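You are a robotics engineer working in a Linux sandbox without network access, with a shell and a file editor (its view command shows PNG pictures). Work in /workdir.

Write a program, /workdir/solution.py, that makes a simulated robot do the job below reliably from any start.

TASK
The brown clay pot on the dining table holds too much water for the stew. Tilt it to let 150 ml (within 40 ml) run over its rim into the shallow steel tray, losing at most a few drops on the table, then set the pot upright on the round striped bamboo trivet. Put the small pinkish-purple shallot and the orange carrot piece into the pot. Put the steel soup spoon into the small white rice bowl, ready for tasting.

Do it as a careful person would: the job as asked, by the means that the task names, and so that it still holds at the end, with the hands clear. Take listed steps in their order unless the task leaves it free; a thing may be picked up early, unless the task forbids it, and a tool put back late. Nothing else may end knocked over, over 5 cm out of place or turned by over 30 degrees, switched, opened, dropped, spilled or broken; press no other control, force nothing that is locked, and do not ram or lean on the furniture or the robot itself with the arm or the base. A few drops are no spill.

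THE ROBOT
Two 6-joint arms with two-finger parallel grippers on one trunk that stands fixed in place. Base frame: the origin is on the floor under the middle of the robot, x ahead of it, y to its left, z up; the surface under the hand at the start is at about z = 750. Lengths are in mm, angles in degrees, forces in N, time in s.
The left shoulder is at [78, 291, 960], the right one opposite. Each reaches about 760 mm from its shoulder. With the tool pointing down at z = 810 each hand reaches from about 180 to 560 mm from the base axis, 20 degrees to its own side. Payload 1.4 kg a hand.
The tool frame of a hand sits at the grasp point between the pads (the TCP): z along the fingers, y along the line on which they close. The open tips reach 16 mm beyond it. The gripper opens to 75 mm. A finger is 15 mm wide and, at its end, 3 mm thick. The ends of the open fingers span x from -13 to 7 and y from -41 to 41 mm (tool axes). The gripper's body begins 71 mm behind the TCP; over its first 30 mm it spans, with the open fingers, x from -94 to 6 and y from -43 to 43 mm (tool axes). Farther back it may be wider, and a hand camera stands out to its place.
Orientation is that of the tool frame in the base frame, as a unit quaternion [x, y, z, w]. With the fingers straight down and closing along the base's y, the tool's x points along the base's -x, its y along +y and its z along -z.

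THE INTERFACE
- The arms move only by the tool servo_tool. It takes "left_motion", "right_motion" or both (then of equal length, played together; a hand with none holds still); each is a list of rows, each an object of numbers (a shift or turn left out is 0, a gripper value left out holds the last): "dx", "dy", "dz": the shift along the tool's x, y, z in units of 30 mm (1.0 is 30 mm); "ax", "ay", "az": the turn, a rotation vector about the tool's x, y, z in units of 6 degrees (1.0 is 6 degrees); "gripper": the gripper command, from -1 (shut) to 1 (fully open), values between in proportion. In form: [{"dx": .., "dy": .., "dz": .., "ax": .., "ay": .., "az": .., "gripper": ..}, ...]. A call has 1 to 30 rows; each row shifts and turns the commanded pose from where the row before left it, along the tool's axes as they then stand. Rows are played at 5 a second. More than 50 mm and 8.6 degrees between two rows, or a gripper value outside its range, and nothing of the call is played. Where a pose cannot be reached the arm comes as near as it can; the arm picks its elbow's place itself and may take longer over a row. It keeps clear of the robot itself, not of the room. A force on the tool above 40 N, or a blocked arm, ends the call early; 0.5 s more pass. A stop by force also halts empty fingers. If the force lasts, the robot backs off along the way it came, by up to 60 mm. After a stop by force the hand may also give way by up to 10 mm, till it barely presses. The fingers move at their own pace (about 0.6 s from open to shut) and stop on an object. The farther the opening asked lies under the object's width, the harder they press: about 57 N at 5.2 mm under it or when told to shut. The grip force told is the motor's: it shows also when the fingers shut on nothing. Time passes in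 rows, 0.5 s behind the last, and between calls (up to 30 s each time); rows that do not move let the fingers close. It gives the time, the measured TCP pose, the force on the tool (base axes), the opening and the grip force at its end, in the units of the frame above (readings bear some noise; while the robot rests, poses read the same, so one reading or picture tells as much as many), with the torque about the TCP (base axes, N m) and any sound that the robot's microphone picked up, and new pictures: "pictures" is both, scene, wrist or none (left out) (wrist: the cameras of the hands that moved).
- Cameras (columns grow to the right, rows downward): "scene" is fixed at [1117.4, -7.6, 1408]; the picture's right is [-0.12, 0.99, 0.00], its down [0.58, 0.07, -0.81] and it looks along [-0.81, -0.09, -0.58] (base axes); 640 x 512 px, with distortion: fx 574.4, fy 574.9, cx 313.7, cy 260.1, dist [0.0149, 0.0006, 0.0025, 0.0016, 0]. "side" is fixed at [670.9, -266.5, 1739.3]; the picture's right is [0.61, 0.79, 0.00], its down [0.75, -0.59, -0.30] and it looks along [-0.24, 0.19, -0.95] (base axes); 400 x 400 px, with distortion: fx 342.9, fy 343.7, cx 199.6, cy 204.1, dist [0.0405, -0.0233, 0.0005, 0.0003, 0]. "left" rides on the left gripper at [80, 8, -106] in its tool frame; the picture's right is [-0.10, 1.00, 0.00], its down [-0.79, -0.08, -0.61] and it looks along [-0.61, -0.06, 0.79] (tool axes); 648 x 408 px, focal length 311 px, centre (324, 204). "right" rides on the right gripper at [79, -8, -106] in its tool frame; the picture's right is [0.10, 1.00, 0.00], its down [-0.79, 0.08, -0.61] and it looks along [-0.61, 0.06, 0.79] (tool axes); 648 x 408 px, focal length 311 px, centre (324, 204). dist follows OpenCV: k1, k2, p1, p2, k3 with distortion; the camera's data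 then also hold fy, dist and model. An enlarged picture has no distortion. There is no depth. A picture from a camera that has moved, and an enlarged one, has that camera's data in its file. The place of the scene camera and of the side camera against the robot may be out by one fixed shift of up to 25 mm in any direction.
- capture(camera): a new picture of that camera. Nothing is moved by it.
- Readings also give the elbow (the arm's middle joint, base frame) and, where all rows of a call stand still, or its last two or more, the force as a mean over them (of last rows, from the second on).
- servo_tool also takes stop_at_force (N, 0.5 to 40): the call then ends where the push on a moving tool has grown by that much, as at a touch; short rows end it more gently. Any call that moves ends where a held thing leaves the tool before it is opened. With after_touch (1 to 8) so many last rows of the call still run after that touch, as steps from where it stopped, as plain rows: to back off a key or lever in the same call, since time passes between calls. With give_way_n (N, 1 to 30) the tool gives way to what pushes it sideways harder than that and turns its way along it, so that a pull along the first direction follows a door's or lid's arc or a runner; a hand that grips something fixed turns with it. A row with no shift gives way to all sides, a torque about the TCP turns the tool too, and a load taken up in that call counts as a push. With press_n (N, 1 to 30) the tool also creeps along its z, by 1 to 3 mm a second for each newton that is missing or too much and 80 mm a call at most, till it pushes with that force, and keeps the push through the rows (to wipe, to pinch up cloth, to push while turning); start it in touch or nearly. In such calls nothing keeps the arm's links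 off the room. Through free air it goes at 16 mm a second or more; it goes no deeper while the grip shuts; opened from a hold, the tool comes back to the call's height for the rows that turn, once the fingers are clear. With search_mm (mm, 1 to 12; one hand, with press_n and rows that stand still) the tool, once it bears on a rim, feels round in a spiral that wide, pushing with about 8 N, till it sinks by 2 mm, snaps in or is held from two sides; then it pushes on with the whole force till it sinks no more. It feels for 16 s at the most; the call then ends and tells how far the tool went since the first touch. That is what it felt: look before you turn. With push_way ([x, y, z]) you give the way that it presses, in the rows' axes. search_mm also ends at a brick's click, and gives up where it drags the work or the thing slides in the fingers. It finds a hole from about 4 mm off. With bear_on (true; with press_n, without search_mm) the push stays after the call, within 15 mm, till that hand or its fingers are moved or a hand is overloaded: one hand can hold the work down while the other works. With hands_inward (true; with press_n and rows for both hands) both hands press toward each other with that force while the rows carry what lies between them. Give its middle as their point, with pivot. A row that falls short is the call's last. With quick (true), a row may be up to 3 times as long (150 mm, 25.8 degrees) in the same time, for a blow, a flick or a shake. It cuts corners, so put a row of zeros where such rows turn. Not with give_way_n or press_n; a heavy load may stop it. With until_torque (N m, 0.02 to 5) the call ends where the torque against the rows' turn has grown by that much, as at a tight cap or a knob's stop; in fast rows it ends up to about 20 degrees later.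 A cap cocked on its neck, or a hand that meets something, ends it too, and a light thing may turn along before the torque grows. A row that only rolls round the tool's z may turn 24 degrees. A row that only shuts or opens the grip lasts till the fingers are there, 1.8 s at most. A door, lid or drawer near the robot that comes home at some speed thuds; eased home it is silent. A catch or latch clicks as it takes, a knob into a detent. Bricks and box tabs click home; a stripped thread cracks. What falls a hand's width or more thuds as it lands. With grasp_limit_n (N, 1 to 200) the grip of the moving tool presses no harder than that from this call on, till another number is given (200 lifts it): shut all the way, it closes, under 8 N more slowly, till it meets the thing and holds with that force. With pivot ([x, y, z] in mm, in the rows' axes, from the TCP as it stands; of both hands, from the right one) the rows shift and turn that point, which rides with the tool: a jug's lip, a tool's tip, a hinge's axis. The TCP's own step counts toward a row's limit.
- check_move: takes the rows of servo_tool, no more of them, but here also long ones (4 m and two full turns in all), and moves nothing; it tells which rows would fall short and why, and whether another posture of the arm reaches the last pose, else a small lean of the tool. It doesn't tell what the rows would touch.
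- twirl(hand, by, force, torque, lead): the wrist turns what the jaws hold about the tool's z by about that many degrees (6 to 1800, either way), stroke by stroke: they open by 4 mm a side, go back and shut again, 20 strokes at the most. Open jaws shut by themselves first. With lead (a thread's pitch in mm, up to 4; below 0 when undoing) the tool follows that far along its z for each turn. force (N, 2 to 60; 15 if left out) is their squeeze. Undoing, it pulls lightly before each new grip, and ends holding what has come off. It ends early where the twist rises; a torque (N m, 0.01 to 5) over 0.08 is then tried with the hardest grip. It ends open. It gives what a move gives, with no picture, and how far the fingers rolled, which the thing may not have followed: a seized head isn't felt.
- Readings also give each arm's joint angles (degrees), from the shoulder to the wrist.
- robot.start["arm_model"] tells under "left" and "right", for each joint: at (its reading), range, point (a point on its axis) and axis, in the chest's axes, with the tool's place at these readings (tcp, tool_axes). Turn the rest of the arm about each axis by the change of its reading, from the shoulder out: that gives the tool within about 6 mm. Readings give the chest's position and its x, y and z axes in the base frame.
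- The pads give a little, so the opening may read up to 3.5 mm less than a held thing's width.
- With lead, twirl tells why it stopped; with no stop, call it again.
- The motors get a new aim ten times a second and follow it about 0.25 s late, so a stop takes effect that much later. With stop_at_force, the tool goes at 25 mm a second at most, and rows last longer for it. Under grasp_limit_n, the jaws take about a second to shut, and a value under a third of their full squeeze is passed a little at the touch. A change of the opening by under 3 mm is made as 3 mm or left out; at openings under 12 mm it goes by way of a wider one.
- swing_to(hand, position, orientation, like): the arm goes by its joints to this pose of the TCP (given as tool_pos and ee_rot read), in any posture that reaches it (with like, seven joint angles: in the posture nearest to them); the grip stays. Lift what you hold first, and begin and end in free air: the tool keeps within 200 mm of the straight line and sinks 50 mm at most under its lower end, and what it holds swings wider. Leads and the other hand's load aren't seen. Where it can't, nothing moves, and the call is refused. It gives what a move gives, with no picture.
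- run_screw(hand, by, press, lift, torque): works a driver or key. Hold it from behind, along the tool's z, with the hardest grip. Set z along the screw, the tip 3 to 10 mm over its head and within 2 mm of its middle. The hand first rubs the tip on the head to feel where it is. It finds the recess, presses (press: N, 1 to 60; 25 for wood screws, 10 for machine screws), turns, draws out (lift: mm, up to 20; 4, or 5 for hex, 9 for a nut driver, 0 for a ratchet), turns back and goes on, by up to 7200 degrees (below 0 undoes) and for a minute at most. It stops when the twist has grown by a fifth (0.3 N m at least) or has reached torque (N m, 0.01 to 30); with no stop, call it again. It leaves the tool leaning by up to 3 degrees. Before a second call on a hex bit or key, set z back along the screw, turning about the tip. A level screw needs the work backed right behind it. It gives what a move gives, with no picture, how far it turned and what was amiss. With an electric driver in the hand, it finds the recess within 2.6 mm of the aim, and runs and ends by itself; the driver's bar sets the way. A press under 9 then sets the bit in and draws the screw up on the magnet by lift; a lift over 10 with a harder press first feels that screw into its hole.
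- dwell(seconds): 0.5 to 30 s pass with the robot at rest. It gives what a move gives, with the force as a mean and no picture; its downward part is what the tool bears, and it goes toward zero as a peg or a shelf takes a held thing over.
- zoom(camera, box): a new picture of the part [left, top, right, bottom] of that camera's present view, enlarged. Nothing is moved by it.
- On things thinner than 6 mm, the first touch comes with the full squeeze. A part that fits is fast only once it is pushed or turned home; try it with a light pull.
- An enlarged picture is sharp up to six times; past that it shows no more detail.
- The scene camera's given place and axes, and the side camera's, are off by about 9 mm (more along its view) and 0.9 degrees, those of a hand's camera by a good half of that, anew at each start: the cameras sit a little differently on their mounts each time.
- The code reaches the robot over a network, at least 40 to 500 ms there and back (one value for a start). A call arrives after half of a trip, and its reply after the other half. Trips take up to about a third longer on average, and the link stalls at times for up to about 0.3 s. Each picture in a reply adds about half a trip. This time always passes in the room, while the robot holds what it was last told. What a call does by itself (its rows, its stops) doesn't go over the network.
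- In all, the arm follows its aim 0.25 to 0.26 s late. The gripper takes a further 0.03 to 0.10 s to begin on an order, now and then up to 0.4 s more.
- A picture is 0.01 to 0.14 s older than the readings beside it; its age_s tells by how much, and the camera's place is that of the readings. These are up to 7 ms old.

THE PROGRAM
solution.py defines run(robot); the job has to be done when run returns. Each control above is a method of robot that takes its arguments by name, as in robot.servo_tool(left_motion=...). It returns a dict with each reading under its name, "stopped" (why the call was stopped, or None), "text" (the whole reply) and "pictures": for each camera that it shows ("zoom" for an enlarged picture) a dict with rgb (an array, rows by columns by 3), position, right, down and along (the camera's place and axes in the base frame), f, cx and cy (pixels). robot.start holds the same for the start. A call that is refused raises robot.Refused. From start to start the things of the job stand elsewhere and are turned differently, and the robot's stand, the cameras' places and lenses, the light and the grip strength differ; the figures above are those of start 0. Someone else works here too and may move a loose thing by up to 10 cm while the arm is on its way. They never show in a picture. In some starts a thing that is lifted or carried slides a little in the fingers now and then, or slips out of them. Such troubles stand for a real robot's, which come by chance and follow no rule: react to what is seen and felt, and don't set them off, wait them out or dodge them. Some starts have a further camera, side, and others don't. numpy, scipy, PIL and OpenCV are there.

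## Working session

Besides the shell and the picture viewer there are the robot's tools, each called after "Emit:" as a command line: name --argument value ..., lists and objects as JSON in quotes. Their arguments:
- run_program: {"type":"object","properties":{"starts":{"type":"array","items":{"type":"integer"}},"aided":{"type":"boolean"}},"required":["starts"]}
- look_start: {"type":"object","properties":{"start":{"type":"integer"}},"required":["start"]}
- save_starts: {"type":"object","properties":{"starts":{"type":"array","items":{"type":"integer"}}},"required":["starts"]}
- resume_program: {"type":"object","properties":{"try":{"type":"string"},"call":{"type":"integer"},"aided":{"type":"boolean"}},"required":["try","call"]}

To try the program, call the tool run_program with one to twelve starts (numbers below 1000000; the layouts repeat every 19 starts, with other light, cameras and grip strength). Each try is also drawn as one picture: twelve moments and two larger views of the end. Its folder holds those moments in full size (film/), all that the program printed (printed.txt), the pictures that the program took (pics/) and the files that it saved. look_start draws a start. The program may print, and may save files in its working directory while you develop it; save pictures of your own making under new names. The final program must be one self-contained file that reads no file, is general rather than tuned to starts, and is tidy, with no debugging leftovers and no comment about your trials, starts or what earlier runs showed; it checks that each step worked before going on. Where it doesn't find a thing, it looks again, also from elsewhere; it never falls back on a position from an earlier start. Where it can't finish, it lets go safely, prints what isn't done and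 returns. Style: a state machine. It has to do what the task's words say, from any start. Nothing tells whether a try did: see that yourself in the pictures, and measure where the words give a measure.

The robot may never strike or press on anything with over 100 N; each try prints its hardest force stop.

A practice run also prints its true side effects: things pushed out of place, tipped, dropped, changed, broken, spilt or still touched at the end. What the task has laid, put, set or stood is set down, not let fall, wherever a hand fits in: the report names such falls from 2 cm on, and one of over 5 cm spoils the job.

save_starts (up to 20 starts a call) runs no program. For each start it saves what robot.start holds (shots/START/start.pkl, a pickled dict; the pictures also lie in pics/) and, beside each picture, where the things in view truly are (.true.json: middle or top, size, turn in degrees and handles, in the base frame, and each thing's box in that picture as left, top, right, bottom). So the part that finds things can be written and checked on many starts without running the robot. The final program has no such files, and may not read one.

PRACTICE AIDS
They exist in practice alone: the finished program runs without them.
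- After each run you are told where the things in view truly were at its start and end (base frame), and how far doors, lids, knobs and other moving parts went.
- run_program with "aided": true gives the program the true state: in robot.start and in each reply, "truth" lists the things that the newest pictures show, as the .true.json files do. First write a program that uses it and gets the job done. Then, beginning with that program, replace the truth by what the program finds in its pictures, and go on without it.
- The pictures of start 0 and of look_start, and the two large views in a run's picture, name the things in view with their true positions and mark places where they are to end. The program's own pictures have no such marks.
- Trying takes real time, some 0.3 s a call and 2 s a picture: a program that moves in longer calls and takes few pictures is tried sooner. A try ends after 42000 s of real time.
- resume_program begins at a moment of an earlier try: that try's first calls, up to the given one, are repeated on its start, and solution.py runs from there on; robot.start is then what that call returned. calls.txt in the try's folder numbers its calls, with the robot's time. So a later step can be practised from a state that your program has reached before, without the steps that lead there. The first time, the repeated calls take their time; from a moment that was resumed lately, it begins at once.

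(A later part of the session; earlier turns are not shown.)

Emit:
run_program --starts '[601,602,603,604,605,606,607,608,609,610,611,612]'

```text
start 601: the program ran to its end; ended at 165 s after 113 calls; force stops 0; side effects: none; picture: runs/026_start601/film.png
truly, at the start (base frame, mm): clay pot middle [470.0, 40.0, 780.0], turned 90.0 degrees; steel tray middle [552.0, -275.0, 759.0], turned 44.0 degrees; bamboo trivet middle [330.0, 240.0, 754.0], turned 90.0 degrees; shallot middle [516.0, 270.0, 778.0], turned 79.0 degrees; carrot piece middle [520.0, 229.0, 775.0], turned 90.0 degrees; soup spoon middle [305.0, 59.0, 754.0], turned -23.0 degrees; rice bowl middle [520.0, 240.0, 782.0], turned 90.0 degrees; yellow mango middle [320.0, 450.0, 778.0], turned 160.0 degrees
truly, at the end (base frame, mm): clay pot middle [330.0, 242.0, 788.0], turned 120.0 degrees; steel tray middle [552.0, -275.0, 759.0], turned 44.0 degrees; bamboo trivet middle [330.0, 240.0, 754.0], turned 90.0 degrees; shallot middle [360.0, 246.0, 777.0], turned 6.0 degrees; carrot piece middle [307.0, 238.0, 775.0], turned 19.0 degrees; soup spoon middle [520.0, 212.0, 796.0], turned 99.0 degrees; rice bowl middle [516.0, 240.0, 782.0], turned 82.0 degrees; yellow mango middle [320.0, 450.0, 778.0], turned 160.0 degrees; yellow mango middle [310.0, 730.0, 778.0], turned 100.0 degrees; dinner plate middle [480.0, 520.0, 760.0], turned 90.0 degrees; knotted fruit bag middle [443.0, 720.0, 790.0], turned 89.0 degrees
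About 150 ml have been poured.
The job is done.

start 602: the program ran to its end; ended at 158 s after 123 calls; force stops 0; side effects: none; picture: runs/026_start602/film.png
truly, at the start (base frame, mm): clay pot middle [532.0, 8.0, 780.0], turned 6.0 degrees; steel tray middle [468.0, -238.0, 759.0], turned 80.0 degrees; bamboo trivet middle [302.0, 237.0, 754.0], turned -65.0 degrees; shallot middle [516.0, 270.0, 778.0], turned 79.0 degrees; carrot piece middle [520.0, 229.0, 775.0], turned 90.0 degrees; soup spoon middle [298.0, 10.0, 754.0], turned -62.0 degrees; rice bowl middle [520.0, 240.0, 782.0], turned 90.0 degrees; yellow mango middle [320.0, 450.0, 778.0], turned 160.0 degrees; dinner plate middle [480.0, 520.0, 760.0], turned 90.0 degrees
truly, at the end (base frame, mm): clay pot middle [307.0, 238.0, 788.0], turned 29.0 degrees; steel tray middle [469.0, -238.0, 759.0], turned 80.0 degrees; bamboo trivet middle [302.0, 237.0, 754.0], turned -65.0 degrees; shallot middle [330.0, 247.0, 776.0], turned -3.0 degrees; carrot piece middle [286.0, 232.0, 775.0], turned 28.0 degrees; soup spoon middle [520.0, 214.0, 795.0], turned 97.0 degrees; rice bowl middle [516.0, 240.0, 782.0], turned 81.0 degrees; yellow mango middle [320.0, 450.0, 778.0], turned 160.0 degrees; yellow mango middle [310.0, 730.0, 778.0], turned 100.0 degrees; dinner plate middle [480.0, 520.0, 760.0], turned 90.0 degrees; knotted fruit bag middle [443.0, 720.0, 790.0], turned 89.0 degrees
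About 150 ml have been poured.
Trouble: the left arm was stopped: stopped in row 6 (left hand): the held thing left the tool; the commanded pose is now the measured one.
Trouble: the spoon has slipped out of the fingers.
The job is done.

start 603: the program ran to its end; ended at 174 s after 117 calls; force stops 0; side effects: none; picture: runs/026_start603/film.png
truly, at the start (base frame, mm): clay pot middle [393.0, 47.0, 780.0], turned -172.0 degrees; steel tray middle [378.0, -233.0, 759.0], turned 12.0 degrees; bamboo trivet middle [266.0, 247.0, 754.0], turned 91.0 degrees; shallot middle [466.0, 270.0, 778.0], turned 79.0 degrees; carrot piece middle [470.0, 229.0, 775.0], turned 90.0 degrees; soup spoon middle [240.0, -20.0, 754.0], turned 90.0 degrees; rice bowl middle [470.0, 240.0, 782.0], turned 90.0 degrees; yellow mango middle [270.0, 450.0, 778.0], turned 160.0 degrees; dinner plate middle [430.0, 520.0, 760.0], turned 90.0 degrees; white basket middle [640.0, 380.0, 778.0], turned 90.0 degrees; chayote middle [670.0, 400.0, 784.0], turned 50.0 degrees
truly, at the end (base frame, mm): clay pot middle [264.0, 256.0, 788.0], turned -105.0 degrees; steel tray middle [378.0, -233.0, 759.0], turned 12.0 degrees; bamboo trivet middle [266.0, 247.0, 754.0], turned 91.0 degrees; shallot middle [290.0, 257.0, 777.0], turned 32.0 degrees; carrot piece middle [244.0, 256.0, 775.0], turned 0.0 degrees; soup spoon middle [500.0, 250.0, 797.0], turned -158.0 degrees; rice bowl middle [471.0, 240.0, 782.0], turned 91.0 degrees; yellow mango middle [270.0, 450.0, 778.0], turned 160.0 degrees; dinner plate middle [430.0, 520.0, 760.0], turned 90.0 degrees
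About 146 ml have been poured.
The job is done.

start 604: the program ran to its end; ended at 204 s after 156 calls; force stops 0; side effects: none; picture: runs/026_start604/film.png
truly, at the start (base frame, mm): clay pot middle [531.0, -24.0, 780.0], turned -98.0 degrees; steel tray middle [454.0, -347.0, 759.0], turned -29.0 degrees; bamboo trivet middle [237.0, 135.0, 754.0], turned -170.0 degrees; shallot middle [466.0, 220.0, 778.0], turned 79.0 degrees; carrot piece middle [470.0, 179.0, 775.0], turned 90.0 degrees; soup spoon middle [249.0, -55.0, 754.0], turned -32.0 degrees; rice bowl middle [470.0, 190.0, 782.0], turned 90.0 degrees; yellow mango middle [270.0, 400.0, 778.0], turned 160.0 degrees; dinner plate middle [430.0, 470.0, 760.0], turned 90.0 degrees
truly, at the end (base frame, mm): clay pot middle [252.0, 131.0, 788.0], turned 65.0 degrees; steel tray middle [454.0, -347.0, 759.0], turned -29.0 degrees; bamboo trivet middle [237.0, 135.0, 754.0], turned -170.0 degrees; shallot middle [278.0, 145.0, 777.0], turned 44.0 degrees; carrot piece middle [234.0, 119.0, 775.0], turned 28.0 degrees; soup spoon middle [480.0, 220.0, 797.0], turned -110.0 degrees; rice bowl middle [468.0, 190.0, 782.0], turned 86.0 degrees; yellow mango middle [270.0, 400.0, 778.0], turned 160.0 degrees; yellow mango middle [260.0, 680.0, 778.0], turned 100.0 degrees; knotted fruit bag middle [393.0, 670.0, 790.0], turned 89.0 degrees; dinner plate middle [430.0, 470.0, 760.0], turned 90.0 degrees; baby food flask middle [507.0, 790.0, 882.0], turned 90.0 degrees
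About 154 ml have been poured.
The job is done.

start 605: the program ran to its end; ended at 146 s after 113 calls; force stops 0; side effects: none; picture: runs/026_start605/film.png
truly, at the start (base frame, mm): clay pot middle [492.0, 31.0, 780.0], turned -167.0 degrees; steel tray middle [472.0, -264.0, 759.0], turned 76.0 degrees; bamboo trivet middle [380.0, 240.0, 754.0], turned 90.0 degrees; shallot middle [566.0, 270.0, 778.0], turned 79.0 degrees; carrot piece middle [570.0, 229.0, 775.0], turned 90.0 degrees; soup spoon middle [340.0, -20.0, 754.0], turned 90.0 degrees; rice bowl middle [570.0, 240.0, 782.0], turned 90.0 degrees; yellow mango middle [370.0, 450.0, 778.0], turned 160.0 degrees; dinner plate middle [530.0, 520.0, 760.0], turned 90.0 degrees
truly, at the end (base frame, mm): clay pot middle [373.0, 238.0, 788.0], turned -60.0 degrees; steel tray middle [472.0, -264.0, 759.0], turned 76.0 degrees; bamboo trivet middle [380.0, 240.0, 754.0], turned 90.0 degrees; shallot middle [398.0, 241.0, 777.0], turned 9.0 degrees; carrot piece middle [348.0, 236.0, 775.0], turned 109.0 degrees; soup spoon middle [590.0, 235.0, 795.0], turned 158.0 degrees; rice bowl middle [563.0, 240.0, 782.0], turned 80.0 degrees; yellow mango middle [370.0, 450.0, 778.0], turned 160.0 degrees; yellow mango middle [360.0, 730.0, 778.0], turned 100.0 degrees; dinner plate middle [530.0, 520.0, 760.0], turned 90.0 degrees; knotted fruit bag middle [493.0, 720.0, 790.0], turned 89.0 degrees
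About 155 ml have been poured.
The job is done.

start 606: the program ran to its end; ended at 172 s after 117 calls; force stops 0; side effects: none; picture: runs/026_start606/film.png
truly, at the start (base frame, mm): clay pot middle [477.0, -13.0, 780.0], turned -100.0 degrees; steel tray middle [442.0, -298.0, 759.0], turned -138.0 degrees; bamboo trivet middle [317.0, 218.0, 754.0], turned -172.0 degrees; shallot middle [516.0, 220.0, 778.0], turned 79.0 degrees; carrot piece middle [520.0, 179.0, 775.0], turned 90.0 degrees; soup spoon middle [301.0, 27.0, 754.0], turned -154.0 degrees; rice bowl middle [520.0, 190.0, 782.0], turned 90.0 degrees; yellow mango middle [320.0, 400.0, 778.0], turned 160.0 degrees; dinner plate middle [480.0, 470.0, 760.0], turned 90.0 degrees
truly, at the end (base frame, mm): clay pot middle [322.0, 220.0, 788.0], turned -144.0 degrees; steel tray middle [442.0, -298.0, 759.0], turned -138.0 degrees; bamboo trivet middle [317.0, 218.0, 754.0], turned -172.0 degrees; shallot middle [341.0, 221.0, 776.0], turned -6.0 degrees; carrot piece middle [300.0, 216.0, 775.0], turned 17.0 degrees; soup spoon middle [536.0, 209.0, 795.0], turned -140.0 degrees; rice bowl middle [516.0, 192.0, 782.0], turned 85.0 degrees; yellow mango middle [320.0, 400.0, 778.0], turned 160.0 degrees; yellow mango middle [310.0, 680.0, 778.0], turned 100.0 degrees; knotted fruit bag middle [443.0, 670.0, 790.0], turned 89.0 degrees; dinner plate middle [480.0, 470.0, 760.0], turned 90.0 degrees; baby food flask middle [557.0, 790.0, 882.0], turned 90.0 degrees
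About 142 ml have been poured.
The job is done.

start 607: the program ran to its end; ended at 153 s after 115 calls; force stops 0; side effects: none; picture: runs/026_start607/film.png
truly, at the start (base frame, mm): clay pot middle [470.0, -10.0, 780.0], turned 90.0 degrees; steel tray middle [462.0, -301.0, 759.0], turned -38.0 degrees; bamboo trivet middle [282.0, 158.0, 754.0], turned -96.0 degrees; shallot middle [516.0, 220.0, 778.0], turned 79.0 degrees; carrot piece middle [520.0, 179.0, 775.0], turned 90.0 degrees; soup spoon middle [302.0, 6.0, 754.0], turned -160.0 degrees; rice bowl middle [520.0, 190.0, 782.0], turned 90.0 degrees; yellow mango middle [320.0, 400.0, 778.0], turned 160.0 degrees; dinner plate middle [480.0, 470.0, 760.0], turned 90.0 degrees
truly, at the end (base frame, mm): clay pot middle [284.0, 161.0, 788.0], turned 84.0 degrees; steel tray middle [462.0, -301.0, 759.0], turned -38.0 degrees; bamboo trivet middle [282.0, 158.0, 754.0], turned -96.0 degrees; shallot middle [310.0, 168.0, 777.0], turned 28.0 degrees; carrot piece middle [262.0, 155.0, 775.0], turned 20.0 degrees; soup spoon middle [537.0, 207.0, 794.0], turned -140.0 degrees; rice bowl middle [517.0, 192.0, 782.0], turned 86.0 degrees; yellow mango middle [320.0, 400.0, 778.0], turned 160.0 degrees; yellow mango middle [310.0, 680.0, 778.0], turned 100.0 degrees; knotted fruit bag middle [443.0, 670.0, 790.0], turned 89.0 degrees; dinner plate middle [480.0, 470.0, 760.0], turned 90.0 degrees; baby food flask middle [556.0, 790.0, 882.0], turned 90.0 degrees
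About 150 ml have been poured.
The job is done.

start 608: the program ran to its end; ended at 164 s after 127 calls; force stops 0; side effects: none; picture: runs/026_start608/film.png
truly, at the start (base frame, mm): clay pot middle [539.0, -16.0, 780.0], turned 78.0 degrees; steel tray middle [429.0, -312.0, 759.0], turned -64.0 degrees; bamboo trivet middle [340.0, 140.0, 754.0], turned 1.0 degrees; shallot middle [566.0, 220.0, 778.0], turned 79.0 degrees; carrot piece middle [570.0, 179.0, 775.0], turned 90.0 degrees; soup spoon middle [368.0, -60.0, 754.0], turned -45.0 degrees; rice bowl middle [570.0, 190.0, 782.0], turned 90.0 degrees; yellow mango middle [370.0, 400.0, 778.0], turned 160.0 degrees
truly, at the end (base frame, mm): clay pot middle [345.0, 143.0, 788.0], turned 69.0 degrees; steel tray middle [429.0, -312.0, 759.0], turned -64.0 degrees; bamboo trivet middle [340.0, 140.0, 754.0], turned 1.0 degrees; shallot middle [371.0, 152.0, 777.0], turned 25.0 degrees; carrot piece middle [322.0, 137.0, 775.0], turned 20.0 degrees; soup spoon middle [568.0, 169.0, 795.0], turned 99.0 degrees; rice bowl middle [565.0, 192.0, 782.0], turned 82.0 degrees; yellow mango middle [370.0, 400.0, 778.0], turned 160.0 degrees; yellow mango middle [360.0, 680.0, 778.0], turned 100.0 degrees; knotted fruit bag middle [493.0, 670.0, 790.0], turned 89.0 degrees; dinner plate middle [530.0, 470.0, 760.0], turned 90.0 degrees
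About 152 ml have been poured.
Trouble: the left arm was stopped: stopped in row 6 (left hand): the held thing left the tool; the commanded pose is now the measured one.
Trouble: the spoon has slipped out of the fingers.
The job is done.

start 609: the program ran to its end; ended at 189 s after 142 calls; force stops 0; side effects: none; picture: runs/026_start609/film.png
truly, at the start (base frame, mm): clay pot middle [505.0, 77.0, 780.0], turned -2.0 degrees; steel tray middle [562.0, -172.0, 759.0], turned 24.0 degrees; bamboo trivet middle [302.0, 298.0, 754.0], turned 112.0 degrees; shallot middle [516.0, 320.0, 778.0], turned 79.0 degrees; carrot piece middle [520.0, 279.0, 775.0], turned 90.0 degrees; soup spoon middle [302.0, 60.0, 754.0], turned -37.0 degrees; rice bowl middle [520.0, 290.0, 782.0], turned 90.0 degrees; yellow mango middle [320.0, 500.0, 778.0], turned 160.0 degrees; dinner plate middle [480.0, 570.0, 760.0], turned 90.0 degrees
truly, at the end (base frame, mm): clay pot middle [305.0, 296.0, 788.0], turned 59.0 degrees; steel tray middle [562.0, -172.0, 759.0], turned 24.0 degrees; bamboo trivet middle [302.0, 298.0, 754.0], turned 112.0 degrees; shallot middle [324.0, 303.0, 776.0], turned 0.0 degrees; carrot piece middle [284.0, 291.0, 775.0], turned 29.0 degrees; soup spoon middle [525.0, 265.0, 795.0], turned 108.0 degrees; rice bowl middle [517.0, 290.0, 782.0], turned 84.0 degrees; yellow mango middle [320.0, 500.0, 778.0], turned 160.0 degrees; dinner plate middle [480.0, 570.0, 760.0], turned 90.0 degrees; yellow mango middle [310.0, 780.0, 778.0], turned 100.0 degrees; knotted fruit bag middle [443.0, 770.0, 790.0], turned 89.0 degrees
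About 150 ml have been poured.
The job is done.

start 610: the program ran to its end; ended at 142 s after 113 calls; force stops 0; side effects: none; picture: runs/026_start610/film.png
truly, at the start (base frame, mm): clay pot middle [520.0, 40.0, 780.0], turned 90.0 degrees; steel tray middle [463.0, -247.0, 759.0], turned 63.0 degrees; bamboo trivet middle [373.0, 265.0, 754.0], turned 161.0 degrees; shallot middle [566.0, 270.0, 778.0], turned 79.0 degrees; carrot piece middle [570.0, 229.0, 775.0], turned 90.0 degrees; soup spoon middle [375.0, 78.0, 754.0], turned 134.0 degrees; rice bowl middle [570.0, 240.0, 782.0], turned 90.0 degrees; yellow mango middle [370.0, 450.0, 778.0], turned 160.0 degrees; dinner plate middle [530.0, 520.0, 760.0], turned 90.0 degrees
truly, at the end (base frame, mm): clay pot middle [369.0, 265.0, 788.0], turned 47.0 degrees; steel tray middle [463.0, -247.0, 759.0], turned 63.0 degrees; bamboo trivet middle [373.0, 265.0, 754.0], turned 161.0 degrees; shallot middle [411.0, 280.0, 776.0], turned -16.0 degrees; carrot piece middle [346.0, 260.0, 775.0], turned 110.0 degrees; soup spoon middle [591.0, 248.0, 796.0], turned -171.0 degrees; rice bowl middle [564.0, 241.0, 782.0], turned 84.0 degrees; yellow mango middle [370.0, 450.0, 778.0], turned 160.0 degrees; yellow mango middle [360.0, 730.0, 778.0], turned 100.0 degrees; dinner plate middle [530.0, 520.0, 760.0], turned 90.0 degrees; knotted fruit bag middle [493.0, 720.0, 790.0], turned 89.0 degrees
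About 149 ml have been poured.
The job is done.

start 611: the program ran to its end; ended at 50 s after 60 calls; force stops 0; side effects: none; picture: runs/026_start611/film.png
truly, at the start (base frame, mm): clay pot middle [529.0, 37.0, 780.0], turned 92.0 degrees; steel tray middle [473.0, -237.0, 759.0], turned 21.0 degrees; bamboo trivet middle [332.0, 292.0, 754.0], turned -86.0 degrees; shallot middle [566.0, 270.0, 778.0], turned 79.0 degrees; carrot piece middle [570.0, 229.0, 775.0], turned 90.0 degrees; soup spoon middle [394.0, 11.0, 754.0], turned 106.0 degrees; rice bowl middle [570.0, 240.0, 782.0], turned 90.0 degrees; yellow mango middle [370.0, 450.0, 778.0], turned 160.0 degrees; dinner plate middle [530.0, 520.0, 760.0], turned 90.0 degrees
truly, at the end (base frame, mm): clay pot middle [529.0, 37.0, 780.0], turned 92.0 degrees; steel tray middle [473.0, -237.0, 759.0], turned 21.0 degrees; bamboo trivet middle [332.0, 292.0, 754.0], turned -86.0 degrees; shallot middle [566.0, 270.0, 778.0], turned 79.0 degrees; carrot piece middle [570.0, 229.0, 775.0], turned 90.0 degrees; soup spoon middle [394.0, 11.0, 754.0], turned 106.0 degrees; rice bowl middle [570.0, 240.0, 782.0], turned 90.0 degrees; yellow mango middle [370.0, 450.0, 778.0], turned 160.0 degrees; yellow mango middle [360.0, 730.0, 778.0], turned 100.0 degrees; dinner plate middle [530.0, 520.0, 760.0], turned 90.0 degrees; knotted fruit bag middle [493.0, 720.0, 790.0], turned 89.0 degrees
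Trouble: the pot is not where it was.
Trouble: the pot is not where it was.
Trouble: the pot is not where it was.
Trouble: the pot is not where it was.
Trouble: the pot is not where it was.
Trouble: the pot is not where it was.
Trouble: the pot is not where it was.
Not done: pour 150 ml into the tray; stand the pot on the trivet; put the shallot into the pot; put the carrot piece into the pot; put the spoon into the rice bowl.

start 612: the program ran to its end; ended at 179 s after 116 calls; force stops 0; side effects: none; picture: runs/026_start612/film.png
truly, at the start (base frame, mm): clay pot middle [539.0, -12.0, 780.0], turned 12.0 degrees; steel tray middle [476.0, -265.0, 759.0], turned 16.0 degrees; bamboo trivet middle [282.0, 208.0, 754.0], turned 85.0 degrees; shallot middle [516.0, 270.0, 778.0], turned 79.0 degrees; carrot piece middle [520.0, 229.0, 775.0], turned 90.0 degrees; soup spoon middle [304.0, -38.0, 754.0], turned -122.0 degrees; rice bowl middle [520.0, 240.0, 782.0], turned 90.0 degrees; yellow mango middle [320.0, 450.0, 778.0], turned 160.0 degrees; dinner plate middle [480.0, 520.0, 760.0], turned 90.0 degrees
truly, at the end (base frame, mm): clay pot middle [287.0, 212.0, 788.0], turned 47.0 degrees; steel tray middle [476.0, -265.0, 759.0], turned 16.0 degrees; bamboo trivet middle [282.0, 208.0, 754.0], turned 85.0 degrees; shallot middle [315.0, 221.0, 777.0], turned 30.0 degrees; carrot piece middle [267.0, 206.0, 775.0], turned 28.0 degrees; soup spoon middle [528.0, 271.0, 797.0], turned -111.0 degrees; rice bowl middle [520.0, 240.0, 782.0], turned 89.0 degrees; yellow mango middle [320.0, 450.0, 778.0], turned 160.0 degrees; dinner plate middle [480.0, 520.0, 760.0], turned 90.0 degrees
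About 143 ml have been poured.
The job is done.
```

View /workdir/runs/026_start611/film.png

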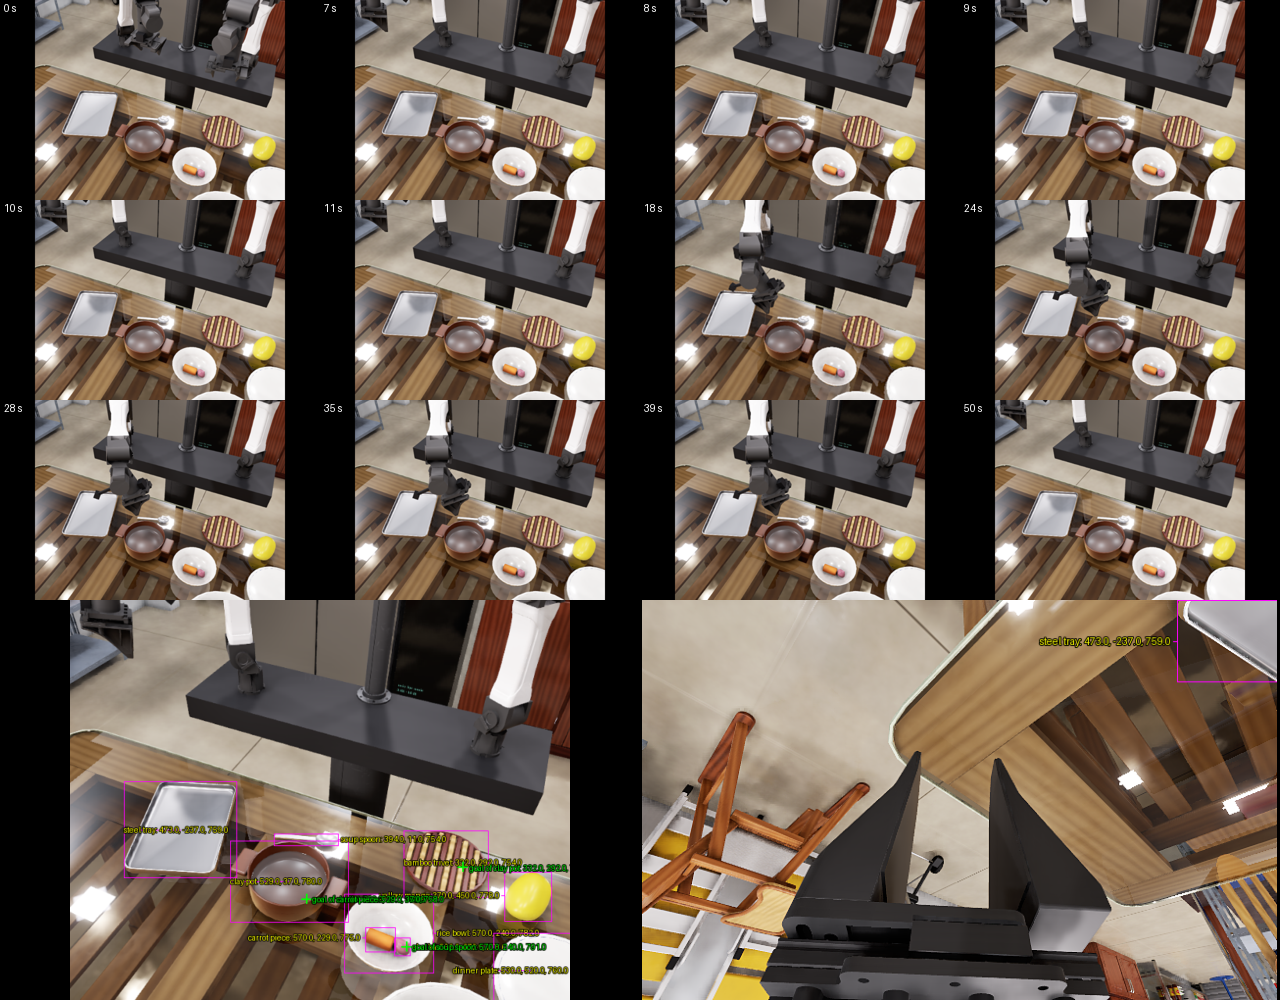

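```bash
cd /workdir && ls runs/026_start611 runs/026_start611/pics | head -80; cat runs/026_start611/calls.txt | cut -c1-160 | head -70; grep -n "is not where it was" solution.py
```

```text
runs/026_start611:
calls.txt
film
film.png
pics
printed.txt
solution.py

runs/026_start611/pics:
000_left.json
000_left.png
000_right.json
000_right.png
000_scene.json
000_scene.png
000_side.json
000_side.png
004_scene.json
004_scene.png
005_zoom.json
005_zoom.png
006_side.json
006_side.png
007_zoom.json
007_zoom.png
008_scene.json
008_scene.png
009_zoom.json
009_zoom.png
010_scene.json
010_scene.png
011_zoom.json
011_zoom.png
012_scene.json
012_scene.png
013_zoom.json
013_zoom.png
014_scene.json
014_scene.png
015_zoom.json
015_zoom.png
016_scene.json
016_scene.png
017_zoom.json
017_zoom.png
018_scene.json
018_scene.png
019_zoom.json
019_zoom.png
022_right.json
022_right.png
024_right.json
024_right.png
025_scene.json
025_scene.png
026_zoom.json
026_zoom.png
028_right.json
028_right.png
030_right.json
030_right.png
031_scene.json
031_scene.png
032_zoom.json
032_zoom.png
034_right.json
034_right.png
036_right.json
036_right.png
037_scene.json
037_scene.png
038_zoom.json
038_zoom.png
040_right.json
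040_right.png
042_right.json
042_right.png
043_scene.json
043_scene.png
044_zoom.json
1 2.8 s servo_tool
2 6.9 s servo_tool
3 7.0 s capture
4 7.4 s zoom
5 7.6 s capture
6 7.9 s zoom
7 8.2 s capture
8 8.5 s zoom
9 8.8 s capture
10 9.1 s zoom
11 9.4 s capture
12 9.7 s zoom
13 10.0 s capture
14 10.3 s zoom
15 10.6 s capture
16 11.1 s zoom
17 11.4 s capture
18 11.7 s zoom
19 18.4 s servo_tool
20 18.6 s capture
21 19.8 s servo_tool
22 20.0 s capture
23 20.3 s capture
24 20.6 s zoom
25 22.3 s servo_tool
26 22.5 s capture
27 23.7 s servo_tool
28 23.9 s capture
29 24.2 s capture
30 24.4 s zoom
31 25.9 s servo_tool
32 26.1 s capture
33 27.3 s servo_tool
34 27.5 s capture
35 27.8 s capture
36 28.1 s zoom
37 29.8 s servo_tool
38 30.0 s capture
39 31.2 s servo_tool
40 31.4 s capture
41 31.7 s capture
42 32.0 s zoom
43 33.5 s servo_tool
44 33.7 s capture
45 34.9 s servo_tool
46 35.1 s capture
47 35.4 s capture
48 35.7 s zoom
49 37.2 s servo_tool
50 37.4 s capture
51 38.6 s servo_tool
52 38.7 s capture
53 39.0 s capture
54 39.3 s zoom
55 40.8 s servo_tool
56 40.9 s capture
57 42.2 s servo_tool
58 42.3 s capture
59 49.1 s servo_tool
60 50.0 s servo_tool
1651:            raise Trouble("the pot is not where it was")
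2002:                raise Trouble("the spoon is not where it was")
```

```bash
cd /workdir && sed -n 1440,1760p solution.py
```

```text
    def other_arm(self):
        return next(arm for arm in self.arms if arm is not self.arm)

    def use(self, arm):
        self.arm = arm
        self.other_arm().park()

    def hover(self, goal_at, look, **options):
        """Stops short of a goal and looks, until the goal stays put; returns the goal and the last view."""
        goal = goal_at()
        for farther in (0, 0, 35, 0):
            spot = backed(goal) @ shift([0, 0, -farther])
            self.arm.travel(spot if self.arm.leeway(spot) > 2 else backed(goal), **options)
            view = look()
            aimed, goal = goal, goal_at()
            if view is not None and np.all(np.less(apart(aimed, goal), (22, 15))):
                return goal, view
        raise Trouble("the hand's camera does not show the thing where it should be")

    def descend(self, goal):
        """An empty hand goes to its goal along the fingers; a full one comes straight down."""
        way = goal[:3, 2] if self.held is None else -UP
        start, near = self.arm.hand, shift(-22 * way) @ goal
        self.arm.approach(near, way)
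        if apart(self.arm.hand, near)[0] > 9:
            self.arm.line(start)
            raise Trouble("the hand has strayed from its way down")
        self.arm.line(goal, pace=7.0, touching=True)

    def close_on(self, thing, force, *stages):
        self.arm.grip(*stages, 0, force=force)
        if not WIDTHS[thing][0] < self.arm.width < WIDTHS[thing][1]:
            raise Trouble(f"the fingers have missed the {thing.name}")
        self.held = thing

    def check_grip(self):
        if self.arm.width < WIDTHS[self.held][0]:
            if self.held is POT:
                self.things[POT] = self.flat(POT, self.arm.hand @ self.hold)
            name, self.held, self.arm.load = self.held.name, None, NO_LOAD
            raise Trouble(f"the {name} has slipped out of the fingers")

    def let_go(self, opening):
        self.arm.grip(opening)
        self.held, self.arm.load = None, NO_LOAD
        self.arm.unsettle(3.0)
        self.arm.line(backed(self.arm.hand))

    def withdraw(self):
        """Takes an empty hand from among the things, loosening what it may have caught."""
        if self.arm.hand[2, 3] < TABLE + 75:
            if self.arm.width > SHUT:
                self.arm.grip(max(self.arm.width + 10, RIM_OPENING))
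            self.arm.line(backed(self.arm.hand))

    # Looking -----------------------------------------------------------------

    def top_of(self, kind, pose):
        """The height of a thing's top, by what it stands on."""
        for base, lift in ((TRIVET, TRIVET_HEIGHT), (TRAY, TRAY_FLOOR - TABLE)):
            if kind is POT and base in self.things and span(pose, self.things[base]) < 70:
                return TABLE + lift + kind.height
        return TABLE + kind.height

    def flat(self, kind, pose):
        return raised(upright(pose), self.top_of(kind, pose) - pose[2, 3])

    def settled(self, kind, pose, view):
        """A far camera tells the direction of a thing better than its distance, which the height gives."""
        ray = place(pose) - place(view.frame)
        return self.flat(kind, shift(ray * (self.top_of(kind, pose) - pose[2, 3]) / ray[2]) @ pose)

    def blank_pot(self, view):
        pot = self.arm.hand @ self.hold if self.held is POT else self.things.get(POT)
        if pot is not None:
            view.hide(carry(pot, np.vstack([ring(AROUND, POT_OUTSIDE + 3, z) for z in (2, -POT_HEIGHT)])))
        return view

    def seen_by(self, camera, kind, near=None):
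        """Where a fixed camera shows a thing, and the enlarged view of it; None if it does not."""
        height, tilt = (0.5 if kind is SPOON else 4.0, 0.5) if camera.levelled else (15.0, 1.5)
        spread = [10, 10, height, tilt, tilt, 4 if kind.period else 0]
        middle, half = (TABLE_MIDDLE + UP * kind.height, TABLE_HALF) if near is None else (place(near), NEARBY)
        least = 0.8 if kind is TRAY and near is None else 0.74
        clear = self.blank_pot if self.held is POT or kind is TRAY else lambda view: view
        for rough, score in likely_poses(clear(camera.view()), kind, middle, half):
            zoom = camera.close_up(place(rough), kind.radius + 25) if score > 0.3 else None
            if zoom is not None:
                pose, support = kind.fit(clear(zoom), rough, spread, 12, least=0.55)
                if support > least:
                    return pose @ spin("z", handle_turn(zoom, pose)[0] if kind is POT else 0.0), zoom
        return None

    def glance(self, kind, anywhere=False):
        """Renews a thing's place from the fixed cameras; tells whether one showed it."""
        for camera in [camera for camera in self.cameras if camera.levelled] or self.cameras:
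            found = self.seen_by(camera, kind, None if anywhere else self.things.get(kind))
            if found:
                self.things[kind] = self.settled(kind, *found)
                return True
        return False

    def make_way(self):
        self.other_arm().park()
        if self.held is None:
            self.arm.park()

    def visit(self, spot, distance=160.0):
        """Takes a hand to where it looks down on a spot; tells whether one can."""
        arms = self.arms if self.held is None else [self.arm]
        worth, arm, pose = max((plan_vantage(arm, spot, distance, self.things) for arm in arms),
                               key=lambda plan: plan[0])
        if worth < FEASIBLE or self.held is POT:
            return False
        self.use(arm)
        arm.travel(pose, opening=FULL_OPENING if self.held is None else None)
        return True

    def vantages(self, near):
        """Visits spots all over the table, those near a point first."""
        spots = patch((300, 430, 560), (-300, -100, 100, 300)) + UP * TABLE
        return filter(self.visit, sorted(spots, key=lambda spot: np.linalg.norm((spot - near)[:2])))

    def find(self, kind):
        """Finds a thing; the hands make way or go searching if need be."""
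        if self.glance(kind):
            return
        self.make_way()
        if self.glance(kind) or kind in self.things and self.glance(kind, anywhere=True):
            return
        for spot in self.vantages(place(self.things[kind]) if kind in self.things else TABLE_MIDDLE):
            if self.look_at(kind, shift(spot), 170):
                return
        raise Trouble(f"the {kind.name} is not to be seen")

    def look_at(self, kind, near, half=120):
        """Renews a thing's place from the hand's camera; returns the view if it showed it."""
        view, middle = self.arm.view(), np.r_[near[:2, 3], self.top_of(kind, near)]
        spread = [12, 12, 3, 0.3, 0.3, 4] if kind is SPOON else [15, 15, 15, 4, 4, 4 if kind.period else 0]
        pose, support, score = best_match(view, kind, middle, (half, half), spread, 16)
        if support < 0.62 or score < 0.2:
            return None
        if kind is POT:
            turned, clearness = handle_turn(view, pose)
            as_before = yaw_of(self.things[POT]) - yaw_of(pose) if POT in self.things else turned
            pose = pose @ spin("z", as_before if clearness < 0.3 or abs(wrap(turned - as_before, 180)) < 15 else turned)
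        if kind is not SPOON:
            pose = self.arm.align(pose, UP, self.top_of(kind, pose))
        leaning = kind is POT and tilt_of(pose) > LEANING
        deeper = kind is SPOON and pose[2, 3] < self.top_of(kind, pose)
        self.things[kind] = pose if leaning or deeper else self.flat(kind, pose)
        view.frame = self.things[kind] @ inverse(pose) @ self.arm.hand @ self.arm.eye
        return view

    def sight(self, kind):
        """The hand's view of a thing. If it does not show it, the thing is found anew."""
        view = self.look_at(kind, self.things[kind])
        if view is None:
            arm = self.arm
            self.find(kind)
            self.use(arm)
        return view

    def confirm(self, kind):
        """Renews the place of a thing that the pot partly hides; tells whether it was seen."""
        known = self.things[kind]
        zooms = (camera.close_up(place(known), kind.radius + 40) for camera in self.cameras if camera.levelled)
        for view in filter(None, zooms):
            pose, support = kind.outline.fit([self.blank_pot(view)], known,
                                             [8, 8, 1, 0.3, 0.3, 2 if kind.period else 0], 14, least=0.3)
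            if support > 0.5:
                self.things[kind] = self.settled(kind, pose, view)
                return True
        return self.glance(kind)

    def pot_from_room(self, pot, spread, reach):
        """The scene camera's enlarged view of the pot and the pose of its rim; None if that is unclear."""
        camera = self.cameras[0]
        zoom = camera.close_up(place(pot), POT.radius + reach) if camera.levelled else None
        if zoom is None:
            return None
        seen, support = POT.outline.fit([zoom], pot, spread, reach)
        return (zoom, seen) if support > 0.55 else None

    def survey(self):
        """Levels the fixed cameras by the pot's rim, and finds the things."""
        self.make_way()
        for camera in self.cameras:
            found = None if camera.levelled else self.seen_by(camera, POT, self.things.get(POT))
            if found:
                pot, zoom = found
                known = self.things.setdefault(POT, self.flat(POT, pot))
                if span(pot, known) < CAMERAS_AGREE:
                    self.first_marks.setdefault(camera.name, water_seen(zoom, pot))
                    camera.level_by(pot, place(known))
        for kind in (POT, TRAY, TRIVET, BOWL):
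            self.find(kind)
        self.glance(SPOON)
        return self.next_step()

    # The pot -----------------------------------------------------------------

    def take_pot(self):
        self.find(POT)
        planned = self.things[POT]
        arm, grip, self.lip = plan_pot_grip(self.arms, self.things, POUR in self.todo)
        self.use(arm)
        _, view = self.hover(lambda: self.things[POT] @ grip, lambda: self.sight(POT), opening=RIM_OPENING)
        pot = self.things[POT]
        if span(pot, planned) > 45 or abs(wrap(yaw_of(pot) - yaw_of(planned))) > 12:
            raise Trouble("the pot is not where it was")
        if tilt_of(pot) < LEANING:
            found = self.pot_from_room(pot, [20, 20, 1.5, 0.3, 0.3, 0], 35)
            self.tie(found[1] if found else planned, pot)
        if self.full is None:
            self.first_marks["hand"] = water_seen(view, pot)
            volumes = list(filter(None, map(self.first_marks.get, ("scene", "hand"))))
            if not volumes:
                raise Trouble("the water's level is not to be seen")
            self.full = np.mean(volumes)
        if arm.leeway(pot @ grip) < 6:
            raise Trouble("the pot's rim is out of reach on this side")

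        arm.approach(pot @ grip, (pot @ grip)[:3, 2], pace=15.0)
        pot, support = POT.outline.fit([arm.view()], pot, [5, 5, 4, 1.5, 1.5, 0], 12)
        if support < 0.3:
            raise Trouble("the pot is not between the fingers")
        if apart(arm.hand, pot @ grip)[0] > 7:
            arm.line(shift(place(pot)) @ attitude(self.things[POT]) @ grip, pace=5.0)
        self.hold = inverse(arm.hand) @ pot
        self.close_on(POT, FULL_GRIP, 26, 18)
        self.cleared = place(self.things.pop(POT))
        return self.lift_pot

    def tie(self, seen, known):
        """From now on the fixed cameras agree with the hand on where things are."""
        offset = slide(seen, known)
        for camera in self.cameras:
            camera.move(offset)
        self.things.update({kind: offset @ pose for kind, pose in without(self.things, POT).items()})

    def pot_load(self, pot, water):
        weight = POT_WEIGHT + WATER_WEIGHT * water
        middle = POT_WEIGHT * -0.62 * POT_HEIGHT * UP + WATER_WEIGHT * water * water_middle(water, pot[2, :3])
        return weight, carry(self.hold, middle / weight)

    def move_pot(self, pots, borne=1.0, waters=None, touching=False):
        """Takes the held pot through poses; borne is the share of its weight that the hand bears."""
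        waters = np.full(len(pots), self.full - self.poured) if waters is None else waters
        loads = [(share * weight, point) for share, (weight, point)
                 in zip(np.broadcast_to(borne, len(pots)), map(self.pot_load, pots, waters))]
        self.arm.follow(pots @ inverse(self.hold), loads, touching=touching)
        self.check_grip()

    def check_hold(self):
        """Measures how the pot sits in the fingers; returns the view, in the tool frame, if it shows that."""
        view, start = self.arm.view(), self.hold.copy()
        view.frame, start[1, 3] = self.arm.eye, np.copysign(PINCHED_RADIUS, start[1, 3])
        hold, support = POT.outline.fit([view], start, [6, 0.6, 6, 4, 4, 4], 14, least=0.4)
        if support < 0.55:
            return None
        self.hold = hold
        return view

    def plumb_pot(self, view):
        """Measures how the held pot leans by its water, which stands level; tells whether the view shows that."""
        pot = self.arm.hand @ self.hold
        up = view and surface_seen(view, self.hold, self.full - self.poured, pot[2, :3])
        if up is not None:
            self.arm.unsettle(3.0)
            self.arm.align(pot @ swing(UP, up), UP, pot[2, 3], vague=8.0)
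        return up is not None

    def watch_pot(self):
        """Measures how the held pot leans; returns the ml that each camera sees in it."""
        view = self.check_hold()
        found = self.pot_from_room(self.arm.hand @ self.hold, [6, 6, 6, 2.5, 2.5, 2.5], 16)
        if not found:
            self.plumb_pot(view)
            return {}
        zoom, seen = found
        pot = self.arm.align(self.arm.hand @ self.hold, seen[:3, 2], seen[2, 3], vague=8.0)
        marks = {"scene": water_seen(zoom, seen, seen[2, :3]), "hand": view and water_seen(view, self.hold, pot[2, :3])}
        return marks

    def lift_pot(self):
        """Takes up the weight, leaning a little against the way the pot will droop."""
        start, grip = self.arm.hand @ self.hold, place(inverse(self.hold))
        self.arm.unsettle(6.0)
        goal = raised(upright(start), 24) @ shift(grip) @ turn(-2.5 * np.cross(UP, ring(self.lip))) @ shift(-grip)
        self.move_pot(blend(start, goal, np.r_[np.zeros(3), eased(8)]), np.r_[eased(7), np.ones(4)], touching=True)
        return self.level_pot

    def level_pot(self):
        """Brings the pot upright at the height for carrying, and nearer if the arm is at full stretch."""
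        self.watch_pot()
        pot = self.arm.hand @ self.hold
        inward = np.outer((0, 10, 20, 30), unit((shoulder(self.arm.side) - place(pot)) * [1, 1, 0]))
        goals = shift(inward) @ raised(upright(pot), TABLE + CARRY_HEIGHT + POT_HEIGHT + 6 - pot[2, 3])
        goal = goals[np.argmax(np.minimum(self.arm.leeway(goals @ inverse(self.hold)), 10))]
        self.move_pot(blend(pot, goal, eased(max(6, int(tilt_of(pot) / 1.4)))))
        return self.next_step()

    def carry_pot(self, goal):
        for leg in plan_carry(self.arm, self.arm.hand @ self.hold, goal, inverse(self.hold), self.things):
            self.move_pot(leg)
        self.marks = self.watch_pot()

    def carry_over(self, kind, goal_at):
        """Carries the pot to a goal over a thing that is seen to be there; returns the goal, or None."""
        self.glance(kind)
        start, looked_twice = upright(self.arm.hand @ self.hold), False
        for _ in range(4):
            expected, goal = self.things[kind], goal_at()
            if goal is None:
                return None
            self.carry_pot(goal)
            if self.confirm(kind) or looked_twice:
                if span(expected, self.things[kind]) < 18:
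                    return slide(expected, self.things[kind]) @ goal
```

```bash
cd /workdir && python3 -c "
from PIL import Image
import glob
fs=['022_right','024_right','028_right','030_right','034_right','036_right']
ims=[Image.open(f'runs/026_start611/pics/{f}.png') for f in fs]
W,H=ims[0].size
o=Image.new('RGB',(W*2,H*3))
for i,im in enumerate(ims): o.paste(im,((i%2)*W,(i//2)*H))
o.save('dev/t611.png')
"
```

```text
(no output)
```

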